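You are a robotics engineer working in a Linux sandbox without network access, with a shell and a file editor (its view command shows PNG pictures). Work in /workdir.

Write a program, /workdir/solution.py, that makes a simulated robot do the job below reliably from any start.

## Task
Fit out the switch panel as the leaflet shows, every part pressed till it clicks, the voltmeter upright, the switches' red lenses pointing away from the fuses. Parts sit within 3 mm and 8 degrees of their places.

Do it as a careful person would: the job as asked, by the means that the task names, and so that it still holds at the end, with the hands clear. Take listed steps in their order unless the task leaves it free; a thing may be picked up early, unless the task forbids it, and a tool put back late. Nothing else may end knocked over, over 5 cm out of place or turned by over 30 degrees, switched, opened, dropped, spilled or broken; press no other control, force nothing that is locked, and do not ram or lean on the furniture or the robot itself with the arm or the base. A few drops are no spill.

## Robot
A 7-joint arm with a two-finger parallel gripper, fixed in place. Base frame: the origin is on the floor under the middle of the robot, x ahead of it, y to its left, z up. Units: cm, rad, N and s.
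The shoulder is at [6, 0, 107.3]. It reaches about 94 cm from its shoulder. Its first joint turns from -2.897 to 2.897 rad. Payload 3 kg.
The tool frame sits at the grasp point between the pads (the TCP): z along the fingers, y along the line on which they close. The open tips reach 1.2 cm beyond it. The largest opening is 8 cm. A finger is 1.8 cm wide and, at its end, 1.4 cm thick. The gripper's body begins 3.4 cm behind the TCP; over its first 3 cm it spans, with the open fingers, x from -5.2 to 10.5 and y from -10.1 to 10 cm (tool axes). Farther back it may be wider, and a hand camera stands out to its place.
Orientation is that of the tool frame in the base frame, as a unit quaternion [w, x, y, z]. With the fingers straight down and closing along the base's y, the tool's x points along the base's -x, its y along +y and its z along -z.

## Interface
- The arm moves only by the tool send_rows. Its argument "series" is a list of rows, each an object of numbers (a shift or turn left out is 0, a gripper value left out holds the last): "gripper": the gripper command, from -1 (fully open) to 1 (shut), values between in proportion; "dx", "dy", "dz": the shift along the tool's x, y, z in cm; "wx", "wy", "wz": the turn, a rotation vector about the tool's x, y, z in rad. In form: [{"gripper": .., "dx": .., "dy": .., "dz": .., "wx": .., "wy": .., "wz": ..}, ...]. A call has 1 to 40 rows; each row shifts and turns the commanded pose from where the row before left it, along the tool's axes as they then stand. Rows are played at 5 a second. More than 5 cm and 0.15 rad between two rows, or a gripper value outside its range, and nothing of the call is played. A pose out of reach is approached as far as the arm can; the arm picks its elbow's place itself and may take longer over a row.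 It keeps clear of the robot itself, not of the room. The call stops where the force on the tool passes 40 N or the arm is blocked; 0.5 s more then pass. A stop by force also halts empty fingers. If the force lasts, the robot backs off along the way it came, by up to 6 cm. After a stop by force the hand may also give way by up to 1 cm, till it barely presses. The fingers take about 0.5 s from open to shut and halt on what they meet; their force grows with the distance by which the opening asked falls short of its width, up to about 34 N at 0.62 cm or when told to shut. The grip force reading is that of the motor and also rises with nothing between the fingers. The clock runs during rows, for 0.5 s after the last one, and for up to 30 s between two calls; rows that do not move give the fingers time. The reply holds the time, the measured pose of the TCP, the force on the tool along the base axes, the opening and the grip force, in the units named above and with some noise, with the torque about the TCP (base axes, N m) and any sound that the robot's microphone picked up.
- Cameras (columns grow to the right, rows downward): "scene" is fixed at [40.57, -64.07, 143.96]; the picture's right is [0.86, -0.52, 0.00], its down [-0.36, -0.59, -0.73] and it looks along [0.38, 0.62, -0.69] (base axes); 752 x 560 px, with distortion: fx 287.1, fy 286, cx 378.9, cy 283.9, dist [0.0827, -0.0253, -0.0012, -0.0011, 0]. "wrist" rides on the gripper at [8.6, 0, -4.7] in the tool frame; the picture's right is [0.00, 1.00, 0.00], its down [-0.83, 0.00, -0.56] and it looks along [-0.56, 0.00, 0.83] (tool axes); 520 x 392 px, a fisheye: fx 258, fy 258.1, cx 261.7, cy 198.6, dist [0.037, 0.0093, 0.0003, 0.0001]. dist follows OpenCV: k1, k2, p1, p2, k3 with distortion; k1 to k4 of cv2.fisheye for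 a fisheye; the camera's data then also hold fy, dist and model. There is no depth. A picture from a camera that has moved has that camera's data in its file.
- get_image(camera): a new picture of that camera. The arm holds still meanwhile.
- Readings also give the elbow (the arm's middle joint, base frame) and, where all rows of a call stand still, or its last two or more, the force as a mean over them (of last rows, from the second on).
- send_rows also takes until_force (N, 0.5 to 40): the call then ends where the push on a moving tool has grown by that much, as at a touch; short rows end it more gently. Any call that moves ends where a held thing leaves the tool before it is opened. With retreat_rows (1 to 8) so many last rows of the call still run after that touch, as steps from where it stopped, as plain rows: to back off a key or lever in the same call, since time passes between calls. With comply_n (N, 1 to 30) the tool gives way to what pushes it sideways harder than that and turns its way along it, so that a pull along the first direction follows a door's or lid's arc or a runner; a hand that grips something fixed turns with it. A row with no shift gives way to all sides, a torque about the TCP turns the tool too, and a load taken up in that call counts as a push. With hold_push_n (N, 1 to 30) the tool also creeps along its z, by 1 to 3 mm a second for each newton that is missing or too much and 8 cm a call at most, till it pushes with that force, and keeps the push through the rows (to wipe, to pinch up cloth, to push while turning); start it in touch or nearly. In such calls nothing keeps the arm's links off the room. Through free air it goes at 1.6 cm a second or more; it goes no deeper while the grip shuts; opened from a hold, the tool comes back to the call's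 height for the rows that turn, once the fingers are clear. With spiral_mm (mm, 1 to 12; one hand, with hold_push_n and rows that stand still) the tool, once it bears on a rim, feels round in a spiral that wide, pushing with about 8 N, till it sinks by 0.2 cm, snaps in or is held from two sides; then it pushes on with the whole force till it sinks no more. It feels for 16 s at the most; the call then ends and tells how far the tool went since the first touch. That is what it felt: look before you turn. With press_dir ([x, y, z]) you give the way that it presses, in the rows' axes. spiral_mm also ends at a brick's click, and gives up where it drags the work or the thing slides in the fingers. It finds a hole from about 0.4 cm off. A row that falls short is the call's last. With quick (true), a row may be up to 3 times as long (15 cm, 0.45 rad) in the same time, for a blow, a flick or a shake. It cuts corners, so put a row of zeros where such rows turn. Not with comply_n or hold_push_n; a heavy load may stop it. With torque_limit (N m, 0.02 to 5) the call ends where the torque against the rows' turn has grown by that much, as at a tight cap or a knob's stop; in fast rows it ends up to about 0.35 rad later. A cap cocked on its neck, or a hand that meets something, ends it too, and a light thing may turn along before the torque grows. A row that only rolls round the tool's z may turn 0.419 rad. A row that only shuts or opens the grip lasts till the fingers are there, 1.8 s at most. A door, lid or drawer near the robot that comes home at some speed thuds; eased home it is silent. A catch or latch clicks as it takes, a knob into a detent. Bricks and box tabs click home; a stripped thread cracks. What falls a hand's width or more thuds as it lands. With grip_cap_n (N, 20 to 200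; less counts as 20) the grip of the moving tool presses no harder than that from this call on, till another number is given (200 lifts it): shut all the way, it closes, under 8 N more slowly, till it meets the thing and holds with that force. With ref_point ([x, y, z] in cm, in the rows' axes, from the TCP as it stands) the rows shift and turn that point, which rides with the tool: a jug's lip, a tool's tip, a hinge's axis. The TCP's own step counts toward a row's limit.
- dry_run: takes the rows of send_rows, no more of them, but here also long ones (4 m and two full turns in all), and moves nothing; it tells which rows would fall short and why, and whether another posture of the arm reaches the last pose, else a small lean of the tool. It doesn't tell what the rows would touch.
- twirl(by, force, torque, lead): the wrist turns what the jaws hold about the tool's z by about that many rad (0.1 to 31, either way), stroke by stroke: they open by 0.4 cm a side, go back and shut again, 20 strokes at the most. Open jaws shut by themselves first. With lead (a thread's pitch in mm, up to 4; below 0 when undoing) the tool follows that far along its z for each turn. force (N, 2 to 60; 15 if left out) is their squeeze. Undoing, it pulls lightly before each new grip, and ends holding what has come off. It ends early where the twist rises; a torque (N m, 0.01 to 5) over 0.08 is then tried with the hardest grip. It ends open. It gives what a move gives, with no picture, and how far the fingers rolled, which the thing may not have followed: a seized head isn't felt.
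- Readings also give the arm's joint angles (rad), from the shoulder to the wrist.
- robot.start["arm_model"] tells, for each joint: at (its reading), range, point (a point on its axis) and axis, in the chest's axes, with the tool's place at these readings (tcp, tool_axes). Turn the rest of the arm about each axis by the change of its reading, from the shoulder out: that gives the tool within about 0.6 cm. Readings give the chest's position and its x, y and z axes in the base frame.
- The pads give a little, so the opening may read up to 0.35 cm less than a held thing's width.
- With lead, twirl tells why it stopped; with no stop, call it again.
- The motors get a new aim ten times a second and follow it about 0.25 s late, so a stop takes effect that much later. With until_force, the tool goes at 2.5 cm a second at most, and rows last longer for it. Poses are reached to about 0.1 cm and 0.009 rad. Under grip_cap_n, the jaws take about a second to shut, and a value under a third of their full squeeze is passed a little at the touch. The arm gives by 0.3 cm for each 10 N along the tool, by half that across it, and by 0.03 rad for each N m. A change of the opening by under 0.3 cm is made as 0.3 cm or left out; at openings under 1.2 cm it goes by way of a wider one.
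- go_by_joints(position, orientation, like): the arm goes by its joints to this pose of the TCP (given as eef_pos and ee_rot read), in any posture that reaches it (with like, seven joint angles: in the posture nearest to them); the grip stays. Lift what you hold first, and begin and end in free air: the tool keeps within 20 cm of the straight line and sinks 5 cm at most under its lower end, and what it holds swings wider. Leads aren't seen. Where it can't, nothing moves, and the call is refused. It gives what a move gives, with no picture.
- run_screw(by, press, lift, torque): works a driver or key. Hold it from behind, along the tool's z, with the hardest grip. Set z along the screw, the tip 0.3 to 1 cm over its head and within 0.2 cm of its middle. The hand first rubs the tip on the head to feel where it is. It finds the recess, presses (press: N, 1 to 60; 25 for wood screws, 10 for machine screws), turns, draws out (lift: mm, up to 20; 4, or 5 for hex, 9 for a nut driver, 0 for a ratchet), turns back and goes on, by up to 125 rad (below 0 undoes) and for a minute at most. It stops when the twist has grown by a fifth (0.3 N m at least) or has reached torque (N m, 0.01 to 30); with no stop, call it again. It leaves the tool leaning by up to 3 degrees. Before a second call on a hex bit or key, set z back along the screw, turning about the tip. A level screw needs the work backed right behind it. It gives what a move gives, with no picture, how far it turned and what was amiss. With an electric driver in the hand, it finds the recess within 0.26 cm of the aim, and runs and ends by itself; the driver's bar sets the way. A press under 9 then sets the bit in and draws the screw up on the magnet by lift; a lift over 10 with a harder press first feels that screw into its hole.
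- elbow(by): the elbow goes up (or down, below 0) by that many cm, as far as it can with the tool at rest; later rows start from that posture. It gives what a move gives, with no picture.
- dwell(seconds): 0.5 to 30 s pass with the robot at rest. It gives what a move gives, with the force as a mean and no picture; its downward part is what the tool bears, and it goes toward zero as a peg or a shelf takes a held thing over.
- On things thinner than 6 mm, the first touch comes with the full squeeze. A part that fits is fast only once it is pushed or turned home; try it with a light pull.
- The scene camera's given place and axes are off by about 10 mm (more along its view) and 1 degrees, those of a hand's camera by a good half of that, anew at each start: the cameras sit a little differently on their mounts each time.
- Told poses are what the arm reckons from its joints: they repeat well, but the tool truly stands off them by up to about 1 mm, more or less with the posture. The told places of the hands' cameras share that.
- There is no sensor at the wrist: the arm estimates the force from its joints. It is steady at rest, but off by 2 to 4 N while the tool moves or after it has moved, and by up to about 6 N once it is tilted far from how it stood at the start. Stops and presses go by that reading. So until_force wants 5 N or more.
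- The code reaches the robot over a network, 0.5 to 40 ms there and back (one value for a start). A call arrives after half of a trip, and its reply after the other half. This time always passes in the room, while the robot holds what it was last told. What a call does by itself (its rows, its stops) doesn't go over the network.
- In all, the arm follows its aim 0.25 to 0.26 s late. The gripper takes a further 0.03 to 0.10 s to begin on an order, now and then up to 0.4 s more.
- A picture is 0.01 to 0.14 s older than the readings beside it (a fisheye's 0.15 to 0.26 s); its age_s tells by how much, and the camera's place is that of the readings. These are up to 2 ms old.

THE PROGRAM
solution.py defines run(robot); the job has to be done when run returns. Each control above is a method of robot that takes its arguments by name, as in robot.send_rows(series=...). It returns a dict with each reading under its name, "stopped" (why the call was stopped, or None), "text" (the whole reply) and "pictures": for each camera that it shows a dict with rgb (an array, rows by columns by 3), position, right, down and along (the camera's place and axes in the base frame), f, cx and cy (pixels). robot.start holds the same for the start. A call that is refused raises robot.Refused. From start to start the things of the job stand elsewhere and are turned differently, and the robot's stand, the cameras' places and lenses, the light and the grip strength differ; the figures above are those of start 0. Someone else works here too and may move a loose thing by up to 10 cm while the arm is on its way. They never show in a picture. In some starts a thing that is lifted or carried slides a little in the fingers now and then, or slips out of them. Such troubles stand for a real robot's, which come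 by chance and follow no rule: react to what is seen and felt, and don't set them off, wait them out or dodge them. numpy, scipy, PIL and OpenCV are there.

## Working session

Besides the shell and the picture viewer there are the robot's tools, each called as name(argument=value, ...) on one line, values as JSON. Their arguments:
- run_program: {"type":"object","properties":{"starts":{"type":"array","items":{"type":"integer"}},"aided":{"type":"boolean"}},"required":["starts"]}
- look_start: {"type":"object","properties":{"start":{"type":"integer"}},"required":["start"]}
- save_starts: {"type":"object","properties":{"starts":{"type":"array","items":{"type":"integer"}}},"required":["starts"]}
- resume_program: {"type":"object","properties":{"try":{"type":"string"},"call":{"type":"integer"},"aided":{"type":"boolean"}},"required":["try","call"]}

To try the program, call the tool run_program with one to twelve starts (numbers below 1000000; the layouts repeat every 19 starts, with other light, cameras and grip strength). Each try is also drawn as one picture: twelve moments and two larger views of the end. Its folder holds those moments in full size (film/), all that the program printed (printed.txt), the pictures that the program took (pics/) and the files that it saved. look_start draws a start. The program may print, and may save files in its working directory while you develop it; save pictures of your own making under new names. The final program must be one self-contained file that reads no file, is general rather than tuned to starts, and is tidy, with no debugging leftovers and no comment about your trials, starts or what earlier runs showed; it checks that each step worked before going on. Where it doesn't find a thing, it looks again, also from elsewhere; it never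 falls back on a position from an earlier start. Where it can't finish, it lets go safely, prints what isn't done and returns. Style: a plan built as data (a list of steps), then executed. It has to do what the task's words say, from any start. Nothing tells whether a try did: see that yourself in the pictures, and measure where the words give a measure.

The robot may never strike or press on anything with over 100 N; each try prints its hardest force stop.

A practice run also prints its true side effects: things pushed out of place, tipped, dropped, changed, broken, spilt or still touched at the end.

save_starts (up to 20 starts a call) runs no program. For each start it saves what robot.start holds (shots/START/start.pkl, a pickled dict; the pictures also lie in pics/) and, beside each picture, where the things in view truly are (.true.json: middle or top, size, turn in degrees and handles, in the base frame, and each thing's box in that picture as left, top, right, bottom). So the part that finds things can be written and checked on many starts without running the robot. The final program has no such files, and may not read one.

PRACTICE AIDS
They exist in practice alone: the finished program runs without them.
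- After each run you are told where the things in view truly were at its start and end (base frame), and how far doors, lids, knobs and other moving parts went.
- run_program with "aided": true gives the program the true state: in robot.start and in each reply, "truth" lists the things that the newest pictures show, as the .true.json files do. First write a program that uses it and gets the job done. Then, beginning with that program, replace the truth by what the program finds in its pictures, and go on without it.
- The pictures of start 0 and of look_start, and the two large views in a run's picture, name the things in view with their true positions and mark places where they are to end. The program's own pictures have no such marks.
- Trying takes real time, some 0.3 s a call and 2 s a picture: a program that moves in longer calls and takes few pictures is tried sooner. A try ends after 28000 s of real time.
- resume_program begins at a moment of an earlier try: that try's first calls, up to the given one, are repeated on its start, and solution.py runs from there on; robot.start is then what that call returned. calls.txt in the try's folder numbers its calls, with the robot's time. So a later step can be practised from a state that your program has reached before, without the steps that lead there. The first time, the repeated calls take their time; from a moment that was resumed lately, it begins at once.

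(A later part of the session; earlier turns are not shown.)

```bash
cd /workdir; ls; wc -l src/*.py dev/*.py; cat src/a_geometry.py src/b_models.py
```

```text
dev
pics
runs
shots
solution.py
src
start0
  199 src/a_geometry.py
  103 src/b_models.py
  165 src/c_view.py
  175 src/d_find.py
  178 src/e_arm.py
   28 dev/ba.py
   95 dev/base.py
   49 dev/collect.py
    9 dev/crop.py
   11 dev/e1.py
   14 dev/e10.py
   20 dev/e2.py
   27 dev/e3.py
   20 dev/e4.py
   18 dev/e5.py
   28 dev/e6.py
   16 dev/e7.py
   19 dev/e8.py
   14 dev/e9.py
   42 dev/kin.py
   36 dev/lib.py
   16 dev/mont.py
    9 dev/t1.py
   10 dev/t2.py
   38 dev/t3.py
   10 dev/t4.py
   24 dev/t5.py
   27 dev/vis0.py
 1400 total
"""Fit out the switch panel as its leaflet shows.

Lengths are in cm, angles in rad, forces in N; a pose is a 4 x 4 matrix. Once the panel is found, all
work is done in the bench frame: its origin lies on the bench top under the middle of the fascia, x runs
to the right along the panel, y away from its front edge and z up.
"""
import functools
import itertools
import math
from dataclasses import dataclass, field

import cv2
import numpy as np
from scipy.ndimage import gaussian_filter1d
from scipy.spatial.transform import Rotation

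DEG = math.pi / 180
X, Y, Z = np.eye(3)


# ---------------------------------------------------------------- poses

def spin(axis, angle):
    """Rotation matrices about a coordinate axis (0, 1 or 2), for one angle or an array of them."""
    angle = np.asarray(angle, float)
    i, j = (axis + 1) % 3, (axis + 2) % 3
    out = np.zeros(angle.shape + (3, 3))
    out[..., axis, axis] = 1
    out[..., i, i] = out[..., j, j] = np.cos(angle)
    out[..., j, i] = np.sin(angle)
    out[..., i, j] = -np.sin(angle)
    return out


def pose(position=(0, 0, 0), rotation=None):
    out = np.eye(4)
    out[:3, 3] = position
    if rotation is not None:
        out[:3, :3] = rotation
    return out


def flat_pose(x, y, z=0.0, yaw=0.0):
    return pose((x, y, z), spin(2, yaw))


def small_pose(six):
    return pose(six[:3], cv2.Rodrigues(np.array(six[3:6], float))[0])


def inverse(a):
    return pose(-a[:3, :3].T @ a[:3, 3], a[:3, :3].T)


def carry(a, points):
    return np.asarray(points, float) @ a[:3, :3].T + a[:3, 3]


def shifted(a, by):
    return pose(by) @ a


def turned_about(a, point, rotation):
    return pose(point, rotation) @ pose(-np.asarray(point)) @ a


def turn_between(a, b):
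    """The rotation vector from pose a to pose b, in the axes of a."""
    return Rotation.from_matrix(a[:3, :3].T @ b[:3, :3]).as_rotvec()


def norm(v):
    return np.linalg.norm(v, axis=-1)


def unit(v):
    return v / (norm(v)[..., None] + 1e-12)


def heading(v):
    return math.atan2(v[1], v[0])


def wrap(angle, period=2 * math.pi):
    return (angle + period / 2) % period - period / 2


def tool_axes(yaw, lean=0.0):
    """Fingers down and closing across the heading yaw, leaning toward it; the camera trails behind."""
    return spin(2, yaw) @ spin(1, math.pi - lean)


def yaw_and_lean(tool):
    yaw = heading(tool[:3, 1]) - math.pi / 2
    return yaw, math.atan2(tool[:2, 2] @ (math.cos(yaw), math.sin(yaw)), -tool[2, 2])


# ---------------------------------------------------------------- shapes

# How each paint looks against the bench top around it: the logarithms of its brightness and of its red and
# blue over its green, then how much each of them varies.
LOOKS = {
    "bench": (-0.05, 0.00, 0.00, 0.22, 0.035, 0.035),
    "hand": (0.00, 0.00, 0.00, 1.00, 0.200, 0.200),
    "wood": (0.25, 0.27, -0.37, 0.35, 0.080, 0.170),
    "navy": (-0.95, 0.04, 0.33, 0.35, 0.130, 0.180),
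    "grey": (0.08, 0.09, 0.00, 0.28, 0.040, 0.035),
    "black": (-1.30, 0.15, -0.05, 0.35, 0.140, 0.160),
    "white": (0.52, 0.14, -0.05, 0.25, 0.045, 0.040),
    "yellow": (0.33, 0.32, -1.85, 0.28, 0.070, 0.450),
    "green": (-0.22, -1.22, -0.73, 0.27, 0.320, 0.160),
    "orange": (0.12, 0.59, -1.45, 0.22, 0.070, 0.350),
    "red": (-0.43, 1.45, -0.25, 0.25, 0.450, 0.200),
    "blue": (-0.33, -0.87, 0.60, 0.22, 0.270, 0.090),
    "metal": (0.00, 0.10, -0.06, 0.30, 0.080, 0.080),
    "display": (0.33, 0.01, -0.18, 0.20, 0.040, 0.040),
    "port": (-0.45, -0.15, 0.27, 0.40, 0.220, 0.180),
    "clear": (0.20, 0.03, 0.00, 0.10, 0.030, 0.030),
}
MEAN_LOOK, LOOK_SPREAD = np.hsplit(np.float32(list(LOOKS.values())), 2)
PAINT = {name: number for number, name in enumerate(LOOKS)}


def prism(outline, low, high, paint, axis=2):
    """A convex outline drawn out along a coordinate axis: (one ring of corners, the other, paint)."""
    rings = [np.roll(np.c_[outline, np.full(len(outline), end)], axis + 1, axis=1) for end in (low, high)]
    return rings[0], rings[1], paint


def box(width, depth, low, high, paint, x=0.0, y=0.0):
    corners = np.array([(-1, -1), (1, -1), (1, 1), (-1, 1)]) * (width / 2, depth / 2) + (x, y)
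    return prism(corners, low, high, paint)


def drum(diameter, low, high, paint, x=0.0, y=0.0):
    angles = np.arange(24) * math.pi / 12
    return prism(np.c_[np.cos(angles), np.sin(angles)] * diameter / 2 + (x, y), low, high, paint)


def moved(solid, by):
    return carry(by, solid[0]), carry(by, solid[1]), solid[2]


class Shape:
    """A union of painted convex prisms, with points along their edges for matching to a picture."""

    def __init__(self, *solids, spacing=0.3):
        self.solids = solids
        self.paints = np.array([PAINT[paint] for _, _, paint in solids])
        self.corners = np.concatenate([np.r_[low, high] for low, high, _ in solids])
        self.low, self.high = self.corners.min(0), self.corners.max(0)
        self.middle = (self.low + self.high) / 2
        self.radius = norm(self.corners - self.middle).max()
        normals, offsets, points, tangents = [], [], [], []
        for low, high, _ in solids:
            along = unit(high[0] - low[0])
            faces = np.r_[unit(np.cross(np.roll(low, -1, 0) - low, along)), [along, along]]
            anchors = np.r_[low, [low[0], high[0]]]
            faces *= np.sign(((anchors - np.r_[low, high].mean(0)) * faces).sum(1))[:, None]
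            normals.append(faces)
            offsets.append((faces * anchors).sum(1))
            ends = [(high, np.roll(high, -1, 0))]
            if norm(high[0] - low[0]) > 0.05:
                ends += [(low, np.roll(low, -1, 0)), (low, high)]
            for a, b in (edge for pair in ends for edge in zip(*pair)):
                count = max(1, int(norm(b - a) / spacing) - 1)
                points.append(a + np.outer(np.arange(1, count + 1) / (count + 1), b - a))
                tangents.append(np.tile(unit(b - a), (count, 1)))
        self.first_face = np.cumsum([0] + [len(n) for n in normals[:-1]])
        self.normals, self.offsets = np.concatenate(normals), np.concatenate(offsets)
        self.points, self.tangents = np.concatenate(points), np.concatenate(tangents)

    def cast(self, eye, rays):
        """Depth and paint of what each ray meets first; the depth is infinite where it meets nothing."""
        slope = (self.normals @ rays.T).astype(np.float32)
        slope[slope == 0] = 1e-9
        depth = (self.offsets - self.normals @ eye).astype(np.float32)[:, None] / slope
        enter = np.maximum.reduceat(np.where(slope < 0, depth, -np.inf), self.first_face)
        leave = np.minimum.reduceat(np.where(slope > 0, depth, np.inf), self.first_face)
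        enter[(enter > leave) | (enter < 0)] = np.inf
        return enter.min(0), self.paints[enter.argmin(0)]

    def gap(self, points):
        """How far each point lies outside the shape at least; negative inside."""
        outside = self.normals @ points.T - self.offsets[:, None]
        return np.maximum.reduceat(outside, self.first_face).min(0)


def first_hit(things, eye, rays):
    """Depth and paint of what each ray meets first among (shape, pose) pairs, else of the bench."""
    size, rays = rays.shape[:-1], rays.reshape(-1, 3)
    depth, paint = np.full(len(rays), np.inf), np.full(len(rays), PAINT["bench"])
    for shape, at in things:
        near = np.flatnonzero(norm(np.cross(rays, carry(at, shape.middle) - eye)) < shape.radius)
        if len(near):
            hit, colour = shape.cast(carry(inverse(at), eye), rays[near] @ at[:3, :3])
            first = hit < depth[near]
            depth[near[first]], paint[near[first]] = hit[first], colour[first]
    return depth.reshape(size), paint.reshape(size)


# ---------------------------------------------------------------- the kit

BENCH_HEIGHT = 74.0
FASCIA = (21.0, 11.5)
FASCIA_TOP, BLOCK_TOP = 4.3, 5.1
BLOCK = (3.2, -3.4, 11.2, 2.2)
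COLUMNS = (-0.8, 3.2, 7.2)
METER_HOLE, CHARGER_HOLE, ROCKER_ROW = (-6.4, 2.7), (-6.4, -2.5), 2.4

CRADLE = Shape(box(23.5, 14.0, 0, 4.05, "wood"), box(26.8, 15.0, 0, 0.3, "wood"),
               box(*FASCIA, 4.05, FASCIA_TOP - 0.002, "wood"))
FACE = Shape(box(FASCIA[0] + 0.08, FASCIA[1] + 0.08, FASCIA_TOP - 0.002, FASCIA_TOP - 0.001, "navy"),
             box(4.58, 2.7, FASCIA_TOP - 0.001, FASCIA_TOP, "wood", *METER_HOLE),
             drum(2.92, FASCIA_TOP - 0.001, FASCIA_TOP, "wood", *CHARGER_HOLE),
             *(box(2.19, 3.8, FASCIA_TOP - 0.001, FASCIA_TOP, "wood", x, ROCKER_ROW) for x in COLUMNS),
             box(*BLOCK[2:], FASCIA_TOP, BLOCK_TOP, "grey", *BLOCK[:2]), spacing=0.45)
LEAFLET = Shape(prism([(0, 0), (15, 26.5), (19.5, 0)], -21, 21, "white", axis=0), spacing=2.0)
EXTRACTION_PIPE = box(19, 24, 20, 70, "black", 32.5, 30)


@dataclass(eq=False)
class Part:
    """A part of the kit. Its frame has the origin under its middle, and z up when it is fitted."""
    name: str
    shape: Shape
    paint: str          # what tells it from the other parts
    seat: np.ndarray    # its pose in the panel
    rests: tuple        # the ways it can lie on the bench, as (axis, degrees) from upright; the usual ones first
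    usual: int = 1
    symmetry: int = 1   # how many turns about z look and fit alike
    pose: np.ndarray = None
    fitted: bool = False

    def resting(self, rest, x=0.0, y=0.0, yaw=0.0, floor=0.0):
        """Its pose when it lies that way with its middle over x, y."""
        rotation = spin(2, yaw) @ spin(rest[0], rest[1] * DEG)
        middle, lowest = rotation @ self.shape.middle, (self.shape.corners @ rotation[2]).min()
        return pose((x - middle[0], y - middle[1], floor - lowest), rotation)

    @property
    def middle(self):
        return carry(self.pose, self.shape.middle)


UPRIGHT, UPSIDE_DOWN = (0, 0), (0, 180)


def voltmeter():
    shape = Shape(box(4.48, 2.58, 0, 2.0, "black"), box(4.88, 2.96, 2.0, 2.78, "black"),
                  box(4.0, 1.9, 2.78, 2.79, "display", y=0.21), box(0.28, 0.28, 2.78, 2.79, "red", 1.82, -1.1))
    return Part("voltmeter", shape, "display", flat_pose(*METER_HOLE, FASCIA_TOP - 2.0),
                (UPRIGHT, (0, 82.4), (0, -82.4), (1, 83), (1, -83), UPSIDE_DOWN))


def charger():
    shape = Shape(drum(2.86, 0, 2.45, "grey"), drum(3.68, 2.45, 3.41, "grey"),
                  *(box(1.38, 0.62, 3.41, 3.42, "port", y=y) for y in (-0.5, 0.5)))
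    return Part("charger", shape, "port", flat_pose(*CHARGER_HOLE, FASCIA_TOP - 2.5),
                (UPRIGHT, (0, 79.8), (1, 79.8), UPSIDE_DOWN), symmetry=2)


def rocker(colour, column):
    shape = Shape(box(2.08, 3.68, 0.04, 2.45, "black"), box(2.36, 4.34, 2.45, 3.22, colour),
                  prism([(-1.78, 3.22), (1.78, 3.22), (1.78, 3.75), (-1.78, 3.48)], -0.9, 0.9, colour, axis=0),
                  prism([(0, 3.22), (1.78, 3.22), (1.78, 3.98), (0, 3.59)], -0.9, 0.9, colour, axis=0),
                  prism([(0.95, 3.7), (1.55, 3.7), (1.55, 3.96), (0.95, 3.83)], -0.55, 0.55, "red", axis=0))
    return Part(f"{colour} switch", shape, colour, flat_pose(COLUMNS[column], ROCKER_ROW, FASCIA_TOP - 2.4),
                ((1, 85.1), (1, -85.1), UPRIGHT, (0, 80.3), (0, -80.3), (0, 171)), usual=3)


def fuse(colour, column):
    shape = Shape(box(1.8, 0.46, 0.66, 1.7, colour), box(1.88, 0.54, 1.7, 1.92, colour),
                  *(box(0.53, 0.07, 0, 0.66, "metal", x) for x in (-0.46, 0.46)), spacing=0.2)
    return Part(f"{colour} fuse", shape, colour, flat_pose(COLUMNS[column], BLOCK[1], BLOCK_TOP - 0.68),
                ((0, 87.3), (1, 87.3), UPSIDE_DOWN), symmetry=2)


def dust_cap():
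    shape = Shape(drum(4.42, 0, 1.1, "black"), drum(2.1, 1.1, 2.1, "black"))
    return Part("dust cap", shape, "black", flat_pose(*CHARGER_HOLE, FASCIA_TOP + 0.08),
                (UPRIGHT, UPSIDE_DOWN, (0, 143.5)), symmetry=24)


def cover():
    return Part("fuse cover", Shape(box(11.7, 2.72, 0, 2.48, "clear")), "clear", flat_pose(*BLOCK[:2], FASCIA_TOP),
                (UPRIGHT,), symmetry=2)


# ---------------------------------------------------------------- the hand

@functools.cache
def finger_shape(opening):
    outlines = ([(0, 1.2), (1.4, 1.2), (1.4, -0.6), (0, -0.6)], [(0.2, -0.6), (1.4, -0.6), (3.0, -3.4), (0.2, -3.4)])
    return Shape(*(prism((np.array(outline) + (opening / 2, 0)) * (side, 1), -half, half, "hand", axis=0)
                   for outline, half in zip(outlines, (0.9, 1.05)) for side in (-1, 1)), spacing=0.6)


HAND_BODY = Shape(prism([(-3.4, -2), (-3.4, 2), (-6, 3.2), (-10, 3.2), (-10, -3.2), (-6, -3.2)], -10.2, 10.2, "hand", 1),
                  prism([(-4.5, -5.2), (-4.5, 0), (-10, 0), (-10, -5.2)], -4, 4, "hand", 1),
                  prism([(-4.5, 7), (-4.5, 8.9), (-6, 10.5), (-9, 10.5), (-12, 3), (-7, 3)], -2.2, 2.2, "hand", 1),
                  drum(10.5, -30, -10, "hand"), spacing=1.5)
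```

```bash
cd /workdir; cat src/c_view.py src/d_find.py
```

```text
# ---------------------------------------------------------------- pictures

def look_of(rgb):
    """Logarithms of the brightness and of red and blue over green."""
    red, green, blue = np.moveaxis(np.log(np.maximum(rgb, 0) + 10), -1, 0)
    return np.stack([np.log(np.maximum(rgb @ np.float32([0.3, 0.55, 0.15]), 0) + 10), red - green, blue - green], -1)


class View:
    """A picture with its lens, the pose that it was taken from and the things that may hide a part in it."""

    def __init__(self, picture):
        axes = Rotation.from_matrix(np.array([picture[key] for key in ("right", "down", "along")]).T)
        self.told = self.pose = pose(picture["position"], axes.as_matrix())
        self.rgb = np.asarray(picture["rgb"], np.float32)
        self.light = (self.rgb / 255) ** 2.2
        self.focal = np.array([picture["f"], picture.get("fy", picture["f"])])
        self.centre = np.array([picture["cx"], picture["cy"]]) - 0.5
        self.dist = np.r_[picture.get("dist", []), np.zeros(5)]
        self.fisheye = picture.get("model") == "fisheye"
        self.hand, self.bench = [], None

    @property
    def eye(self):
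        return self.pose[:3, 3]

    def pixels(self, points):
        """Where points appear in the picture; far outside it for those beyond the lens's field."""
        local = (points - self.eye) @ self.pose[:3, :3]
        side, k = local[..., :2], self.dist
        angle = np.arctan2(norm(side), local[..., 2])
        if self.fisheye:
            flat = unit(side) * (angle * np.polyval([k[3], k[2], k[1], k[0], 1], angle ** 2))[..., None]
        else:
            slope = np.tan(np.minimum(angle, 1.1))
            flat = unit(side) * (slope * np.polyval([k[4], k[1], k[0], 1], slope ** 2))[..., None]
        return np.where((angle < 1.05)[..., None], self.centre + self.focal * flat, -99.0)

    def covers(self, pixels):
        return ((pixels > 2) & (pixels < np.array(self.rgb.shape[1::-1]) - 3)).all(-1)

    def colours(self, pixels):
        return cv2.remap(self.rgb, pixels.astype(np.float32), None, cv2.INTER_LINEAR)


def level_grid(low, high, height, step):
    """Points of a level plane as a picture: x along the columns, y along the rows."""
    x, y = np.meshgrid(np.arange(low[0], high[0] + step / 2, step), np.arange(low[1], high[1] + step / 2, step))
    return np.stack([x, y, np.full_like(x, height)], -1)


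def find_panel(view, low, high, height, step, yaws):
    """The best match of the dark fascia in its wooden rim, from -1 to 1, and the bench frame that it gives."""
    grid = level_grid(low, high, height + FASCIA_TOP, step)
    pixels = view.pixels(grid)
    light = np.log(view.colours(pixels) + 10)
    warmth, brightness = light[..., 0] - light[..., 2], light.mean(-1)
    reach = math.ceil(15 / step)
    around = level_grid([-reach * step] * 2, [reach * step] * 2, 0, step)
    best = -1, None
    for yaw in yaws:
        x, y, _ = np.moveaxis(around @ spin(2, yaw), -1, 0)
        outside = np.maximum(abs(x) - FASCIA[0] / 2, abs(y) - FASCIA[1] / 2)
        rim = outside > 0
        block = (abs(x - BLOCK[0]) < BLOCK[2] / 2) & (abs(y - BLOCK[1]) < BLOCK[3] / 2)
        holes = (abs(y - 2.5) < 1.6) & (abs(x) < 8.5)
        mask = (outside < 1.2).astype(np.float32)
        score = 0
        for image, pattern in ((warmth, rim + 0.25 * block + 0.3 * holes), (brightness, rim + 0.8 * block)):
            area = mask.sum()
            pattern = (pattern - (pattern * mask).sum() / area) * mask
            mean, square = (cv2.filter2D(image ** power, -1, mask / area) for power in (1, 2))
            spread = np.sqrt(np.maximum(square - mean ** 2, 0) + 0.01)
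            score = score + cv2.filter2D(image, -1, pattern / math.sqrt((pattern ** 2).sum() * area)) / spread / 2
        score[~view.covers(pixels)] = -1
        at = np.unravel_index(score.argmax(), score.shape)
        if score[at] > best[0]:
            best = score[at], flat_pose(*grid[at][:2], height, yaw)
    return best


# ---------------------------------------------------------------- fitting edges

EDGE_WEIGHTS = np.array([0.6, 1.0, 1.0])


def find_edges(view, shape, at, others, reach):
    """For the shape's points on visible borders between two paints, the nearest such border in the picture.

    Gives those points, the pixels found, the directions across the borders and whether each was found.
    """
    points, tangents = carry(at, shape.points), shape.tangents @ at[:3, :3].T
    rays, distance = unit(points - view.eye), norm(points - view.eye)
    aside = unit(np.cross(rays, tangents)) * 1.2 / view.focal[0]
    depth, paint = first_hit([(shape, at), *others, *view.hand], view.eye,
                             np.array([rays - aside, rays + aside, rays + aside / 50]))
    pixels = view.pixels(points)
    seen = ((paint[0] != paint[1]) & (depth[2] > distance - 0.08) & (paint != PAINT["hand"]).all(0)
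            & (abs((rays * tangents).sum(1)) < 0.95) & view.covers(pixels))
    if not seen.any():
        return np.zeros((0, 3)), np.zeros((0, 2)), np.zeros((0, 2)), np.zeros(0, bool)
    pixels = pixels[seen]
    along = unit(view.pixels(points[seen] + 0.02 * tangents[seen]) - pixels)
    across = along[:, ::-1] * (-1, 1)
    expected = (MEAN_LOOK[paint[1, seen]] - MEAN_LOOK[paint[0, seen]]) * EDGE_WEIGHTS
    offsets = np.arange(-reach - 2, reach + 2.1, 0.25)
    line = pixels[:, None] + offsets[:, None] * across[:, None]
    light = sum(cv2.remap(view.light, np.float32(line + step * along[:, None]), None, cv2.INTER_CUBIC)
                for step in (-1.3, 0, 1.3)).clip(0) / 3
    slope = norm(gaussian_filter1d(light, 2.5, axis=1, order=1))
    look = gaussian_filter1d(look_of(255 * light ** (1 / 2.2)), 2.0, axis=1) * EDGE_WEIGHTS
    step = look[:, 16:] - look[:, :-16]
    agreement = (step * unit(expected)[:, None]).sum(-1)
    strength = np.minimum(agreement / norm(expected)[:, None], 1) * (agreement > 0.45 * norm(step))
    before, slope, after, offsets = slope[:, 7:-9], slope[:, 8:-8], slope[:, 9:-7], offsets[8:-8]
    merit = (strength > 0.15) * (slope >= before) * (slope >= after) * np.sqrt(strength.clip(0) * slope)
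    best = np.arange(len(pixels)), (merit * np.exp(-0.5 * (offsets / reach) ** 2)).argmax(1)
    peak = 0.125 * (before - after)[best] / np.minimum((before - 2 * slope + after)[best], -1e-9)
    return shape.points[seen], pixels + (offsets[best[1]] + peak.clip(-0.2, 0.2))[:, None] * across, across, merit[best] > 0


def fit_edges(views, shape, others, arrange, spreads, reaches):
    """Fit a few numbers to the edges in pictures; arrange(numbers) sets the views and gives the shape's pose.

    spreads tells how far from 0 each number may be. Gives the numbers and the share of the edges that agree.
    """
    numbers, share = np.zeros(len(spreads)), 0.0
    for reach in reaches:
        at = arrange(numbers)
        edges = [find_edges(view, shape, at, others, reach) for view in views]
        found = np.concatenate([edge[3] for edge in edges])
        if found.sum() < 8:
            return numbers, 0.0

        def misses(trial):
            placed = arrange(trial)
            return np.concatenate([((view.pixels(carry(placed, points)) - pixels) * across).sum(1)
                                   for view, (points, pixels, across, _) in zip(views, edges)])[found]

        miss = misses(numbers)
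        slopes = np.array([misses(numbers + 1e-4 * step) - miss for step in np.eye(len(numbers))]).T / 1e-4
        change, stiffness = np.zeros(len(numbers)), (2.0 / np.asarray(spreads)) ** 2
        for scale in np.array([1, 0.6, 0.4, 0.3, 0.25]) * reach:
            weighted = slopes.T / (1 + ((miss + slopes @ change) / scale) ** 2)
            change = -np.linalg.solve(weighted @ slopes + np.diag(stiffness), weighted @ miss + stiffness * numbers)
        numbers = numbers + change
        share = (abs(misses(numbers)) < 1.2).sum() / len(found)
    return numbers, share


def calibrate(views, frame):
    """The bench frame and the hand camera's offset from its told place that fit all views of the empty panel."""
    hands = [[(shape, inverse(view.pose) @ at) for shape, at in view.hand] for view in views]

    def arrange(numbers):
        for view, hand in zip(views, hands):
            view.pose = inverse(frame @ flat_pose(*numbers[6:])) @ view.told @ small_pose(numbers)
            view.hand = [(shape, view.pose @ at) for shape, at in hand]
        return np.eye(4)

    spreads = (1.5, 1.5, 2.0, 0.03, 0.03, 0.03, 5, 5, 5, 0.2)
    numbers, share = fit_edges(views, FACE, [(CRADLE, np.eye(4))], arrange, spreads, (18, 18, 14, 11, 8, 6, 4, 3, 2, 2))
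    return frame @ flat_pose(*numbers[6:]), small_pose(numbers), share


# ---------------------------------------------------------------- finding things

MAP_LOW, MAP_HIGH, MAP_STEP = np.array([-52.0, -28.0]), np.array([52.0, 38.0]), 0.4
MAP = level_grid(MAP_LOW, MAP_HIGH, 0.0, MAP_STEP)
PANEL = [(CRADLE, np.eye(4)), (FACE, np.eye(4))]


def on_map(image, points):
    return cv2.remap(image, np.float32((points[..., :2] - MAP_LOW) / MAP_STEP), None, cv2.INTER_LINEAR,
                     borderMode=cv2.BORDER_REPLICATE)


def disc_mean(image, radius):
    size = 2 * round(radius / MAP_STEP) + 1
    disc = cv2.getStructuringElement(cv2.MORPH_ELLIPSE, (size, size)).astype(np.float32)
    return cv2.filter2D(np.float32(image), -1, disc / disc.sum())


def bench_look(view):
    """A map of how the bench top looks in this picture: the median around each place, and the median of all."""
    if view.bench is None:
        pixels = view.pixels(MAP)
        seen = view.covers(pixels) & np.isinf(first_hit(PANEL + view.hand, view.eye, unit(MAP - view.eye))[0])
        look = look_of(view.colours(pixels))
        cool = seen & (look[..., 1] < np.percentile(look[seen][:, 1], 25) + 0.08) if seen.any() else ~seen
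        usual = np.median(look[cool], 0)
        neutral = np.indices(seen.shape).sum(0)[..., None] % 2 * 255
        coded = np.where(seen[..., None], ((look - usual) * (80, 200, 200) + 128).clip(1, 254), neutral)
        local = (cv2.medianBlur(np.uint8(coded.round()), 25) - 128.0) / (80, 200, 200)
        trusted = (disc_mean(seen, 5) > 0.2) & (local[..., 1] < 0.1) & (local[..., 2] > -0.08) & (abs(local[..., 0]) < 1.2)
        view.bench = np.float32(usual + local * trusted[..., None]), usual
    return view.bench


def log_density(look, paint):
    spread = LOOK_SPREAD[paint]
    return -4 * np.log1p((((look - MEAN_LOOK[paint]) / spread) ** 2).sum(-1) / 5) - np.log(spread.prod(-1)) - 2.6


def evidence(view, grid, paints, others, rise):
    """For each paint, from -1 to 1, how much better it explains the picture at these points than what is known.

    Known things count as hiding a point where they stand more than rise over it.
    """
    pixels, rays = view.pixels(grid), unit(grid - view.eye)
    depth, backdrop = first_hit(others + view.hand, view.eye, rays)
    open_to_view = view.covers(pixels) & (view.eye[2] + np.minimum(depth, 1e3) * rays[..., 2] < grid[..., 2] + rise)
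    look = look_of(view.colours(pixels)) - on_map(bench_look(view)[0], grid)
    known = np.logaddexp(log_density(look, backdrop), -3.5)
    gain = np.stack([log_density(look, paint) - known for paint in paints], -1)
    return np.float32(np.tanh(gain / 2.5) * open_to_view[..., None]), open_to_view


@dataclass
class Sighting:
    pose: np.ndarray
    support: float      # the evidence summed over the part's area
    colour: float       # the mean evidence for its telling paint
    edges: float        # the share of its edges that are found
    exposed: float      # the share of it that is in view

    @property
    def merit(self):
        return min(self.colour, 0.7) + self.edges + 0.3 * self.exposed

    @property
    def credible(self):
        return self.colour > 0.2 and self.edges > 0.35 and self.exposed > 0.5


def window(view, part, middle, margin, step):
    """A level grid around a place that takes in the part as the camera sees it."""
    half = part.shape.radius * min(norm(view.eye - middle) / max(view.eye[2] - middle[2], 0.1), 2.5)
    count = math.ceil(half / step) + math.ceil(margin / step)
    return level_grid(middle[:2] - count * step, middle[:2] + count * step, middle[2], step)


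def judge(view, part, at, others, edges):
    """How well the picture bears out the part at a pose."""
    grid = window(view, part, carry(at, part.shape.middle), 0, 0.1)
    depth, paint = first_hit([(part.shape, at)], view.eye, unit(grid - view.eye))
    inside, paints = np.isfinite(depth), np.unique(part.shape.paints)
    gain, open_to_view = evidence(view, grid[inside][None], paints, others, 1.0)
    gain = gain[0, np.arange(inside.sum()), np.searchsorted(paints, paint[inside])]
    telling = (paint[inside] == PAINT[part.paint]) & open_to_view[0]
    return Sighting(at, gain.sum() * 0.01, gain[telling].mean() if telling.sum() > 10 else gain.mean() - 0.3,
                    edges, open_to_view.mean())


def refine(view, part, at, others, reaches=(4, 2.5, 2)):
    """The pose of a resting part, shifted and turned to fit the edges in the picture."""
    middle = carry(at, part.shape.middle)

    def arrange(numbers):
        return shifted(turned_about(at, middle, spin(2, numbers[2])), (*numbers[:2], 0))

    numbers, share = fit_edges([view], part.shape, others, arrange, (0.6, 0.6, 0.3), reaches)
    return judge(view, part, arrange(numbers), others, share)


def match(view, part, place, margin, rests, others, floor=0.0):
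    """The best sighting of the part within the margin of a place, resting in one of these ways."""
    step = 0.11 if part.shape.radius < 2 else 0.2 if part.shape.radius < 4 else 0.3
    middle = carry(part.resting(rests[0], *place[:2], 0, floor), part.shape.middle)
    paints = np.unique(part.shape.paints)
    gain, _ = evidence(view, window(view, part, middle, margin, step), paints, others, 1.0)
    rays = unit(window(view, part, middle, 0, step) - view.eye)
    guesses = {}
    for rest in rests:
        for yaw in np.arange(0, 360 / (part.symmetry if rest == UPRIGHT else 1), 10) * DEG:
            at = part.resting(rest, *place[:2], yaw, floor)
            depth, paint = first_hit([(part.shape, at)], view.eye, rays)
            scores = cv2.matchTemplate(gain, np.float32((paint[..., None] == paints) & np.isfinite(depth)[..., None]), cv2.TM_CCORR)
            _, score, _, corner = cv2.minMaxLoc(scores)
            guesses[rest, yaw] = score, shifted(at, (*(np.array(corner) - len(scores) // 2) * step, 0))
    chosen = []
    for rest, yaw in sorted(guesses, key=lambda key: -guesses[key][0]):
        distinct = all(rest != other or abs(wrap(yaw - other_yaw)) > 1 for other, other_yaw in chosen)
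        if not chosen or distinct and len(chosen) < 3 and guesses[rest, yaw][0] > 0.8 * guesses[chosen[0]][0]:
            chosen.append((rest, yaw))
    sightings = [refine(view, part, guesses[key][1], others) for key in chosen]
    return max(sightings, key=lambda seen: seen.support + 0.05 * abs(seen.support) * seen.edges)


def likely_places(view, part, others, floor=0.0):
    """Spots of the part's telling paint in a picture, as (strength, place)."""
    grid = MAP + (0, 0, floor + carry(part.resting(part.rests[0]), part.shape.middle)[2] * 1.4)
    gain = evidence(view, grid, [PAINT[part.paint]], others, 1.0)[0][..., 0].clip(0)
    radius = {"black": 1.6, "clear": 1.3, "display": 0.8}.get(part.paint, 0.5)
    spots = disc_mean(gain, radius) - disc_mean(gain, 4 * radius)
    spots *= (view.eye[2] / norm(grid - view.eye)).clip(0, 0.85)
    peaks = (spots == cv2.dilate(spots, np.ones((11, 11)))) & (spots > 0.06)
    return list(zip(spots[peaks], grid[peaks]))


def search(views, part, others, allowed, rests, floor=0.0):
    """Credible sightings of the part in the pictures, the best first; allowed tells where it may lie."""
    spots = [(strength, place, view) for view in views for strength, place in likely_places(view, part, others, floor)
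             if allowed(place)]
    tried, found = [], []
    for _, place, view in sorted(spots, key=lambda spot: -spot[0]):
        if sum(norm(place - other) < 3 for other in tried) >= 2:
            continue
        tried.append(place)
        seen = match(view, part, place, part.shape.radius * 0.8 + 0.3, rests, others, floor)
        if seen.credible:
            found.append(seen)
        if len(tried) >= 8 or found and len(tried) >= 3:
            break
    return sorted(found, key=lambda seen: -seen.merit)


def find_leaflet(views):
    """The pose of the leaflet, from the line where its white sheet meets the bench; None where it isn't seen."""
    paper, count = np.zeros((2,) + MAP.shape[:2], np.float32)
    for view in views:
        pixels = view.pixels(MAP)
        seen = view.covers(pixels) & np.isinf(first_hit(PANEL + view.hand, view.eye, unit(MAP - view.eye))[0])
        look = look_of(view.colours(pixels)) - bench_look(view)[1]
        paper += seen * np.tanh((look[..., 0] + 4 * look[..., 1].clip(-0.2, 0.15) - 0.6) * 3)
        count += seen
    paper /= np.maximum(count, 2)
    around = level_grid((-24, -24), (24, 24), 0, MAP_STEP)
    best = 0.3, None
    for yaw in np.arange(-30, 31, 2) * DEG:
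        x, y, _ = np.moveaxis(around @ spin(2, yaw), -1, 0)
        sheet, before = (abs(x) < 21) & (y > 0) & (y < 1.5), (abs(x) < 21) & (y < 0) & (y > -1.5)
        beside = (abs(abs(x) - 22.3) < 1) & (abs(y - 0.5) < 1)
        pattern = sheet / sheet.sum() - 0.8 * before / before.sum() - 0.2 * beside / beside.sum()
        score = cv2.filter2D(paper, -1, pattern / 2, borderType=cv2.BORDER_CONSTANT) * (MAP[..., 1] > 7) * (abs(MAP[..., 0]) < 30)
        if score.max() > best[0]:
            best = score.max(), flat_pose(*MAP.reshape(-1, 3)[score.argmax()], yaw)
    return best[1]
```

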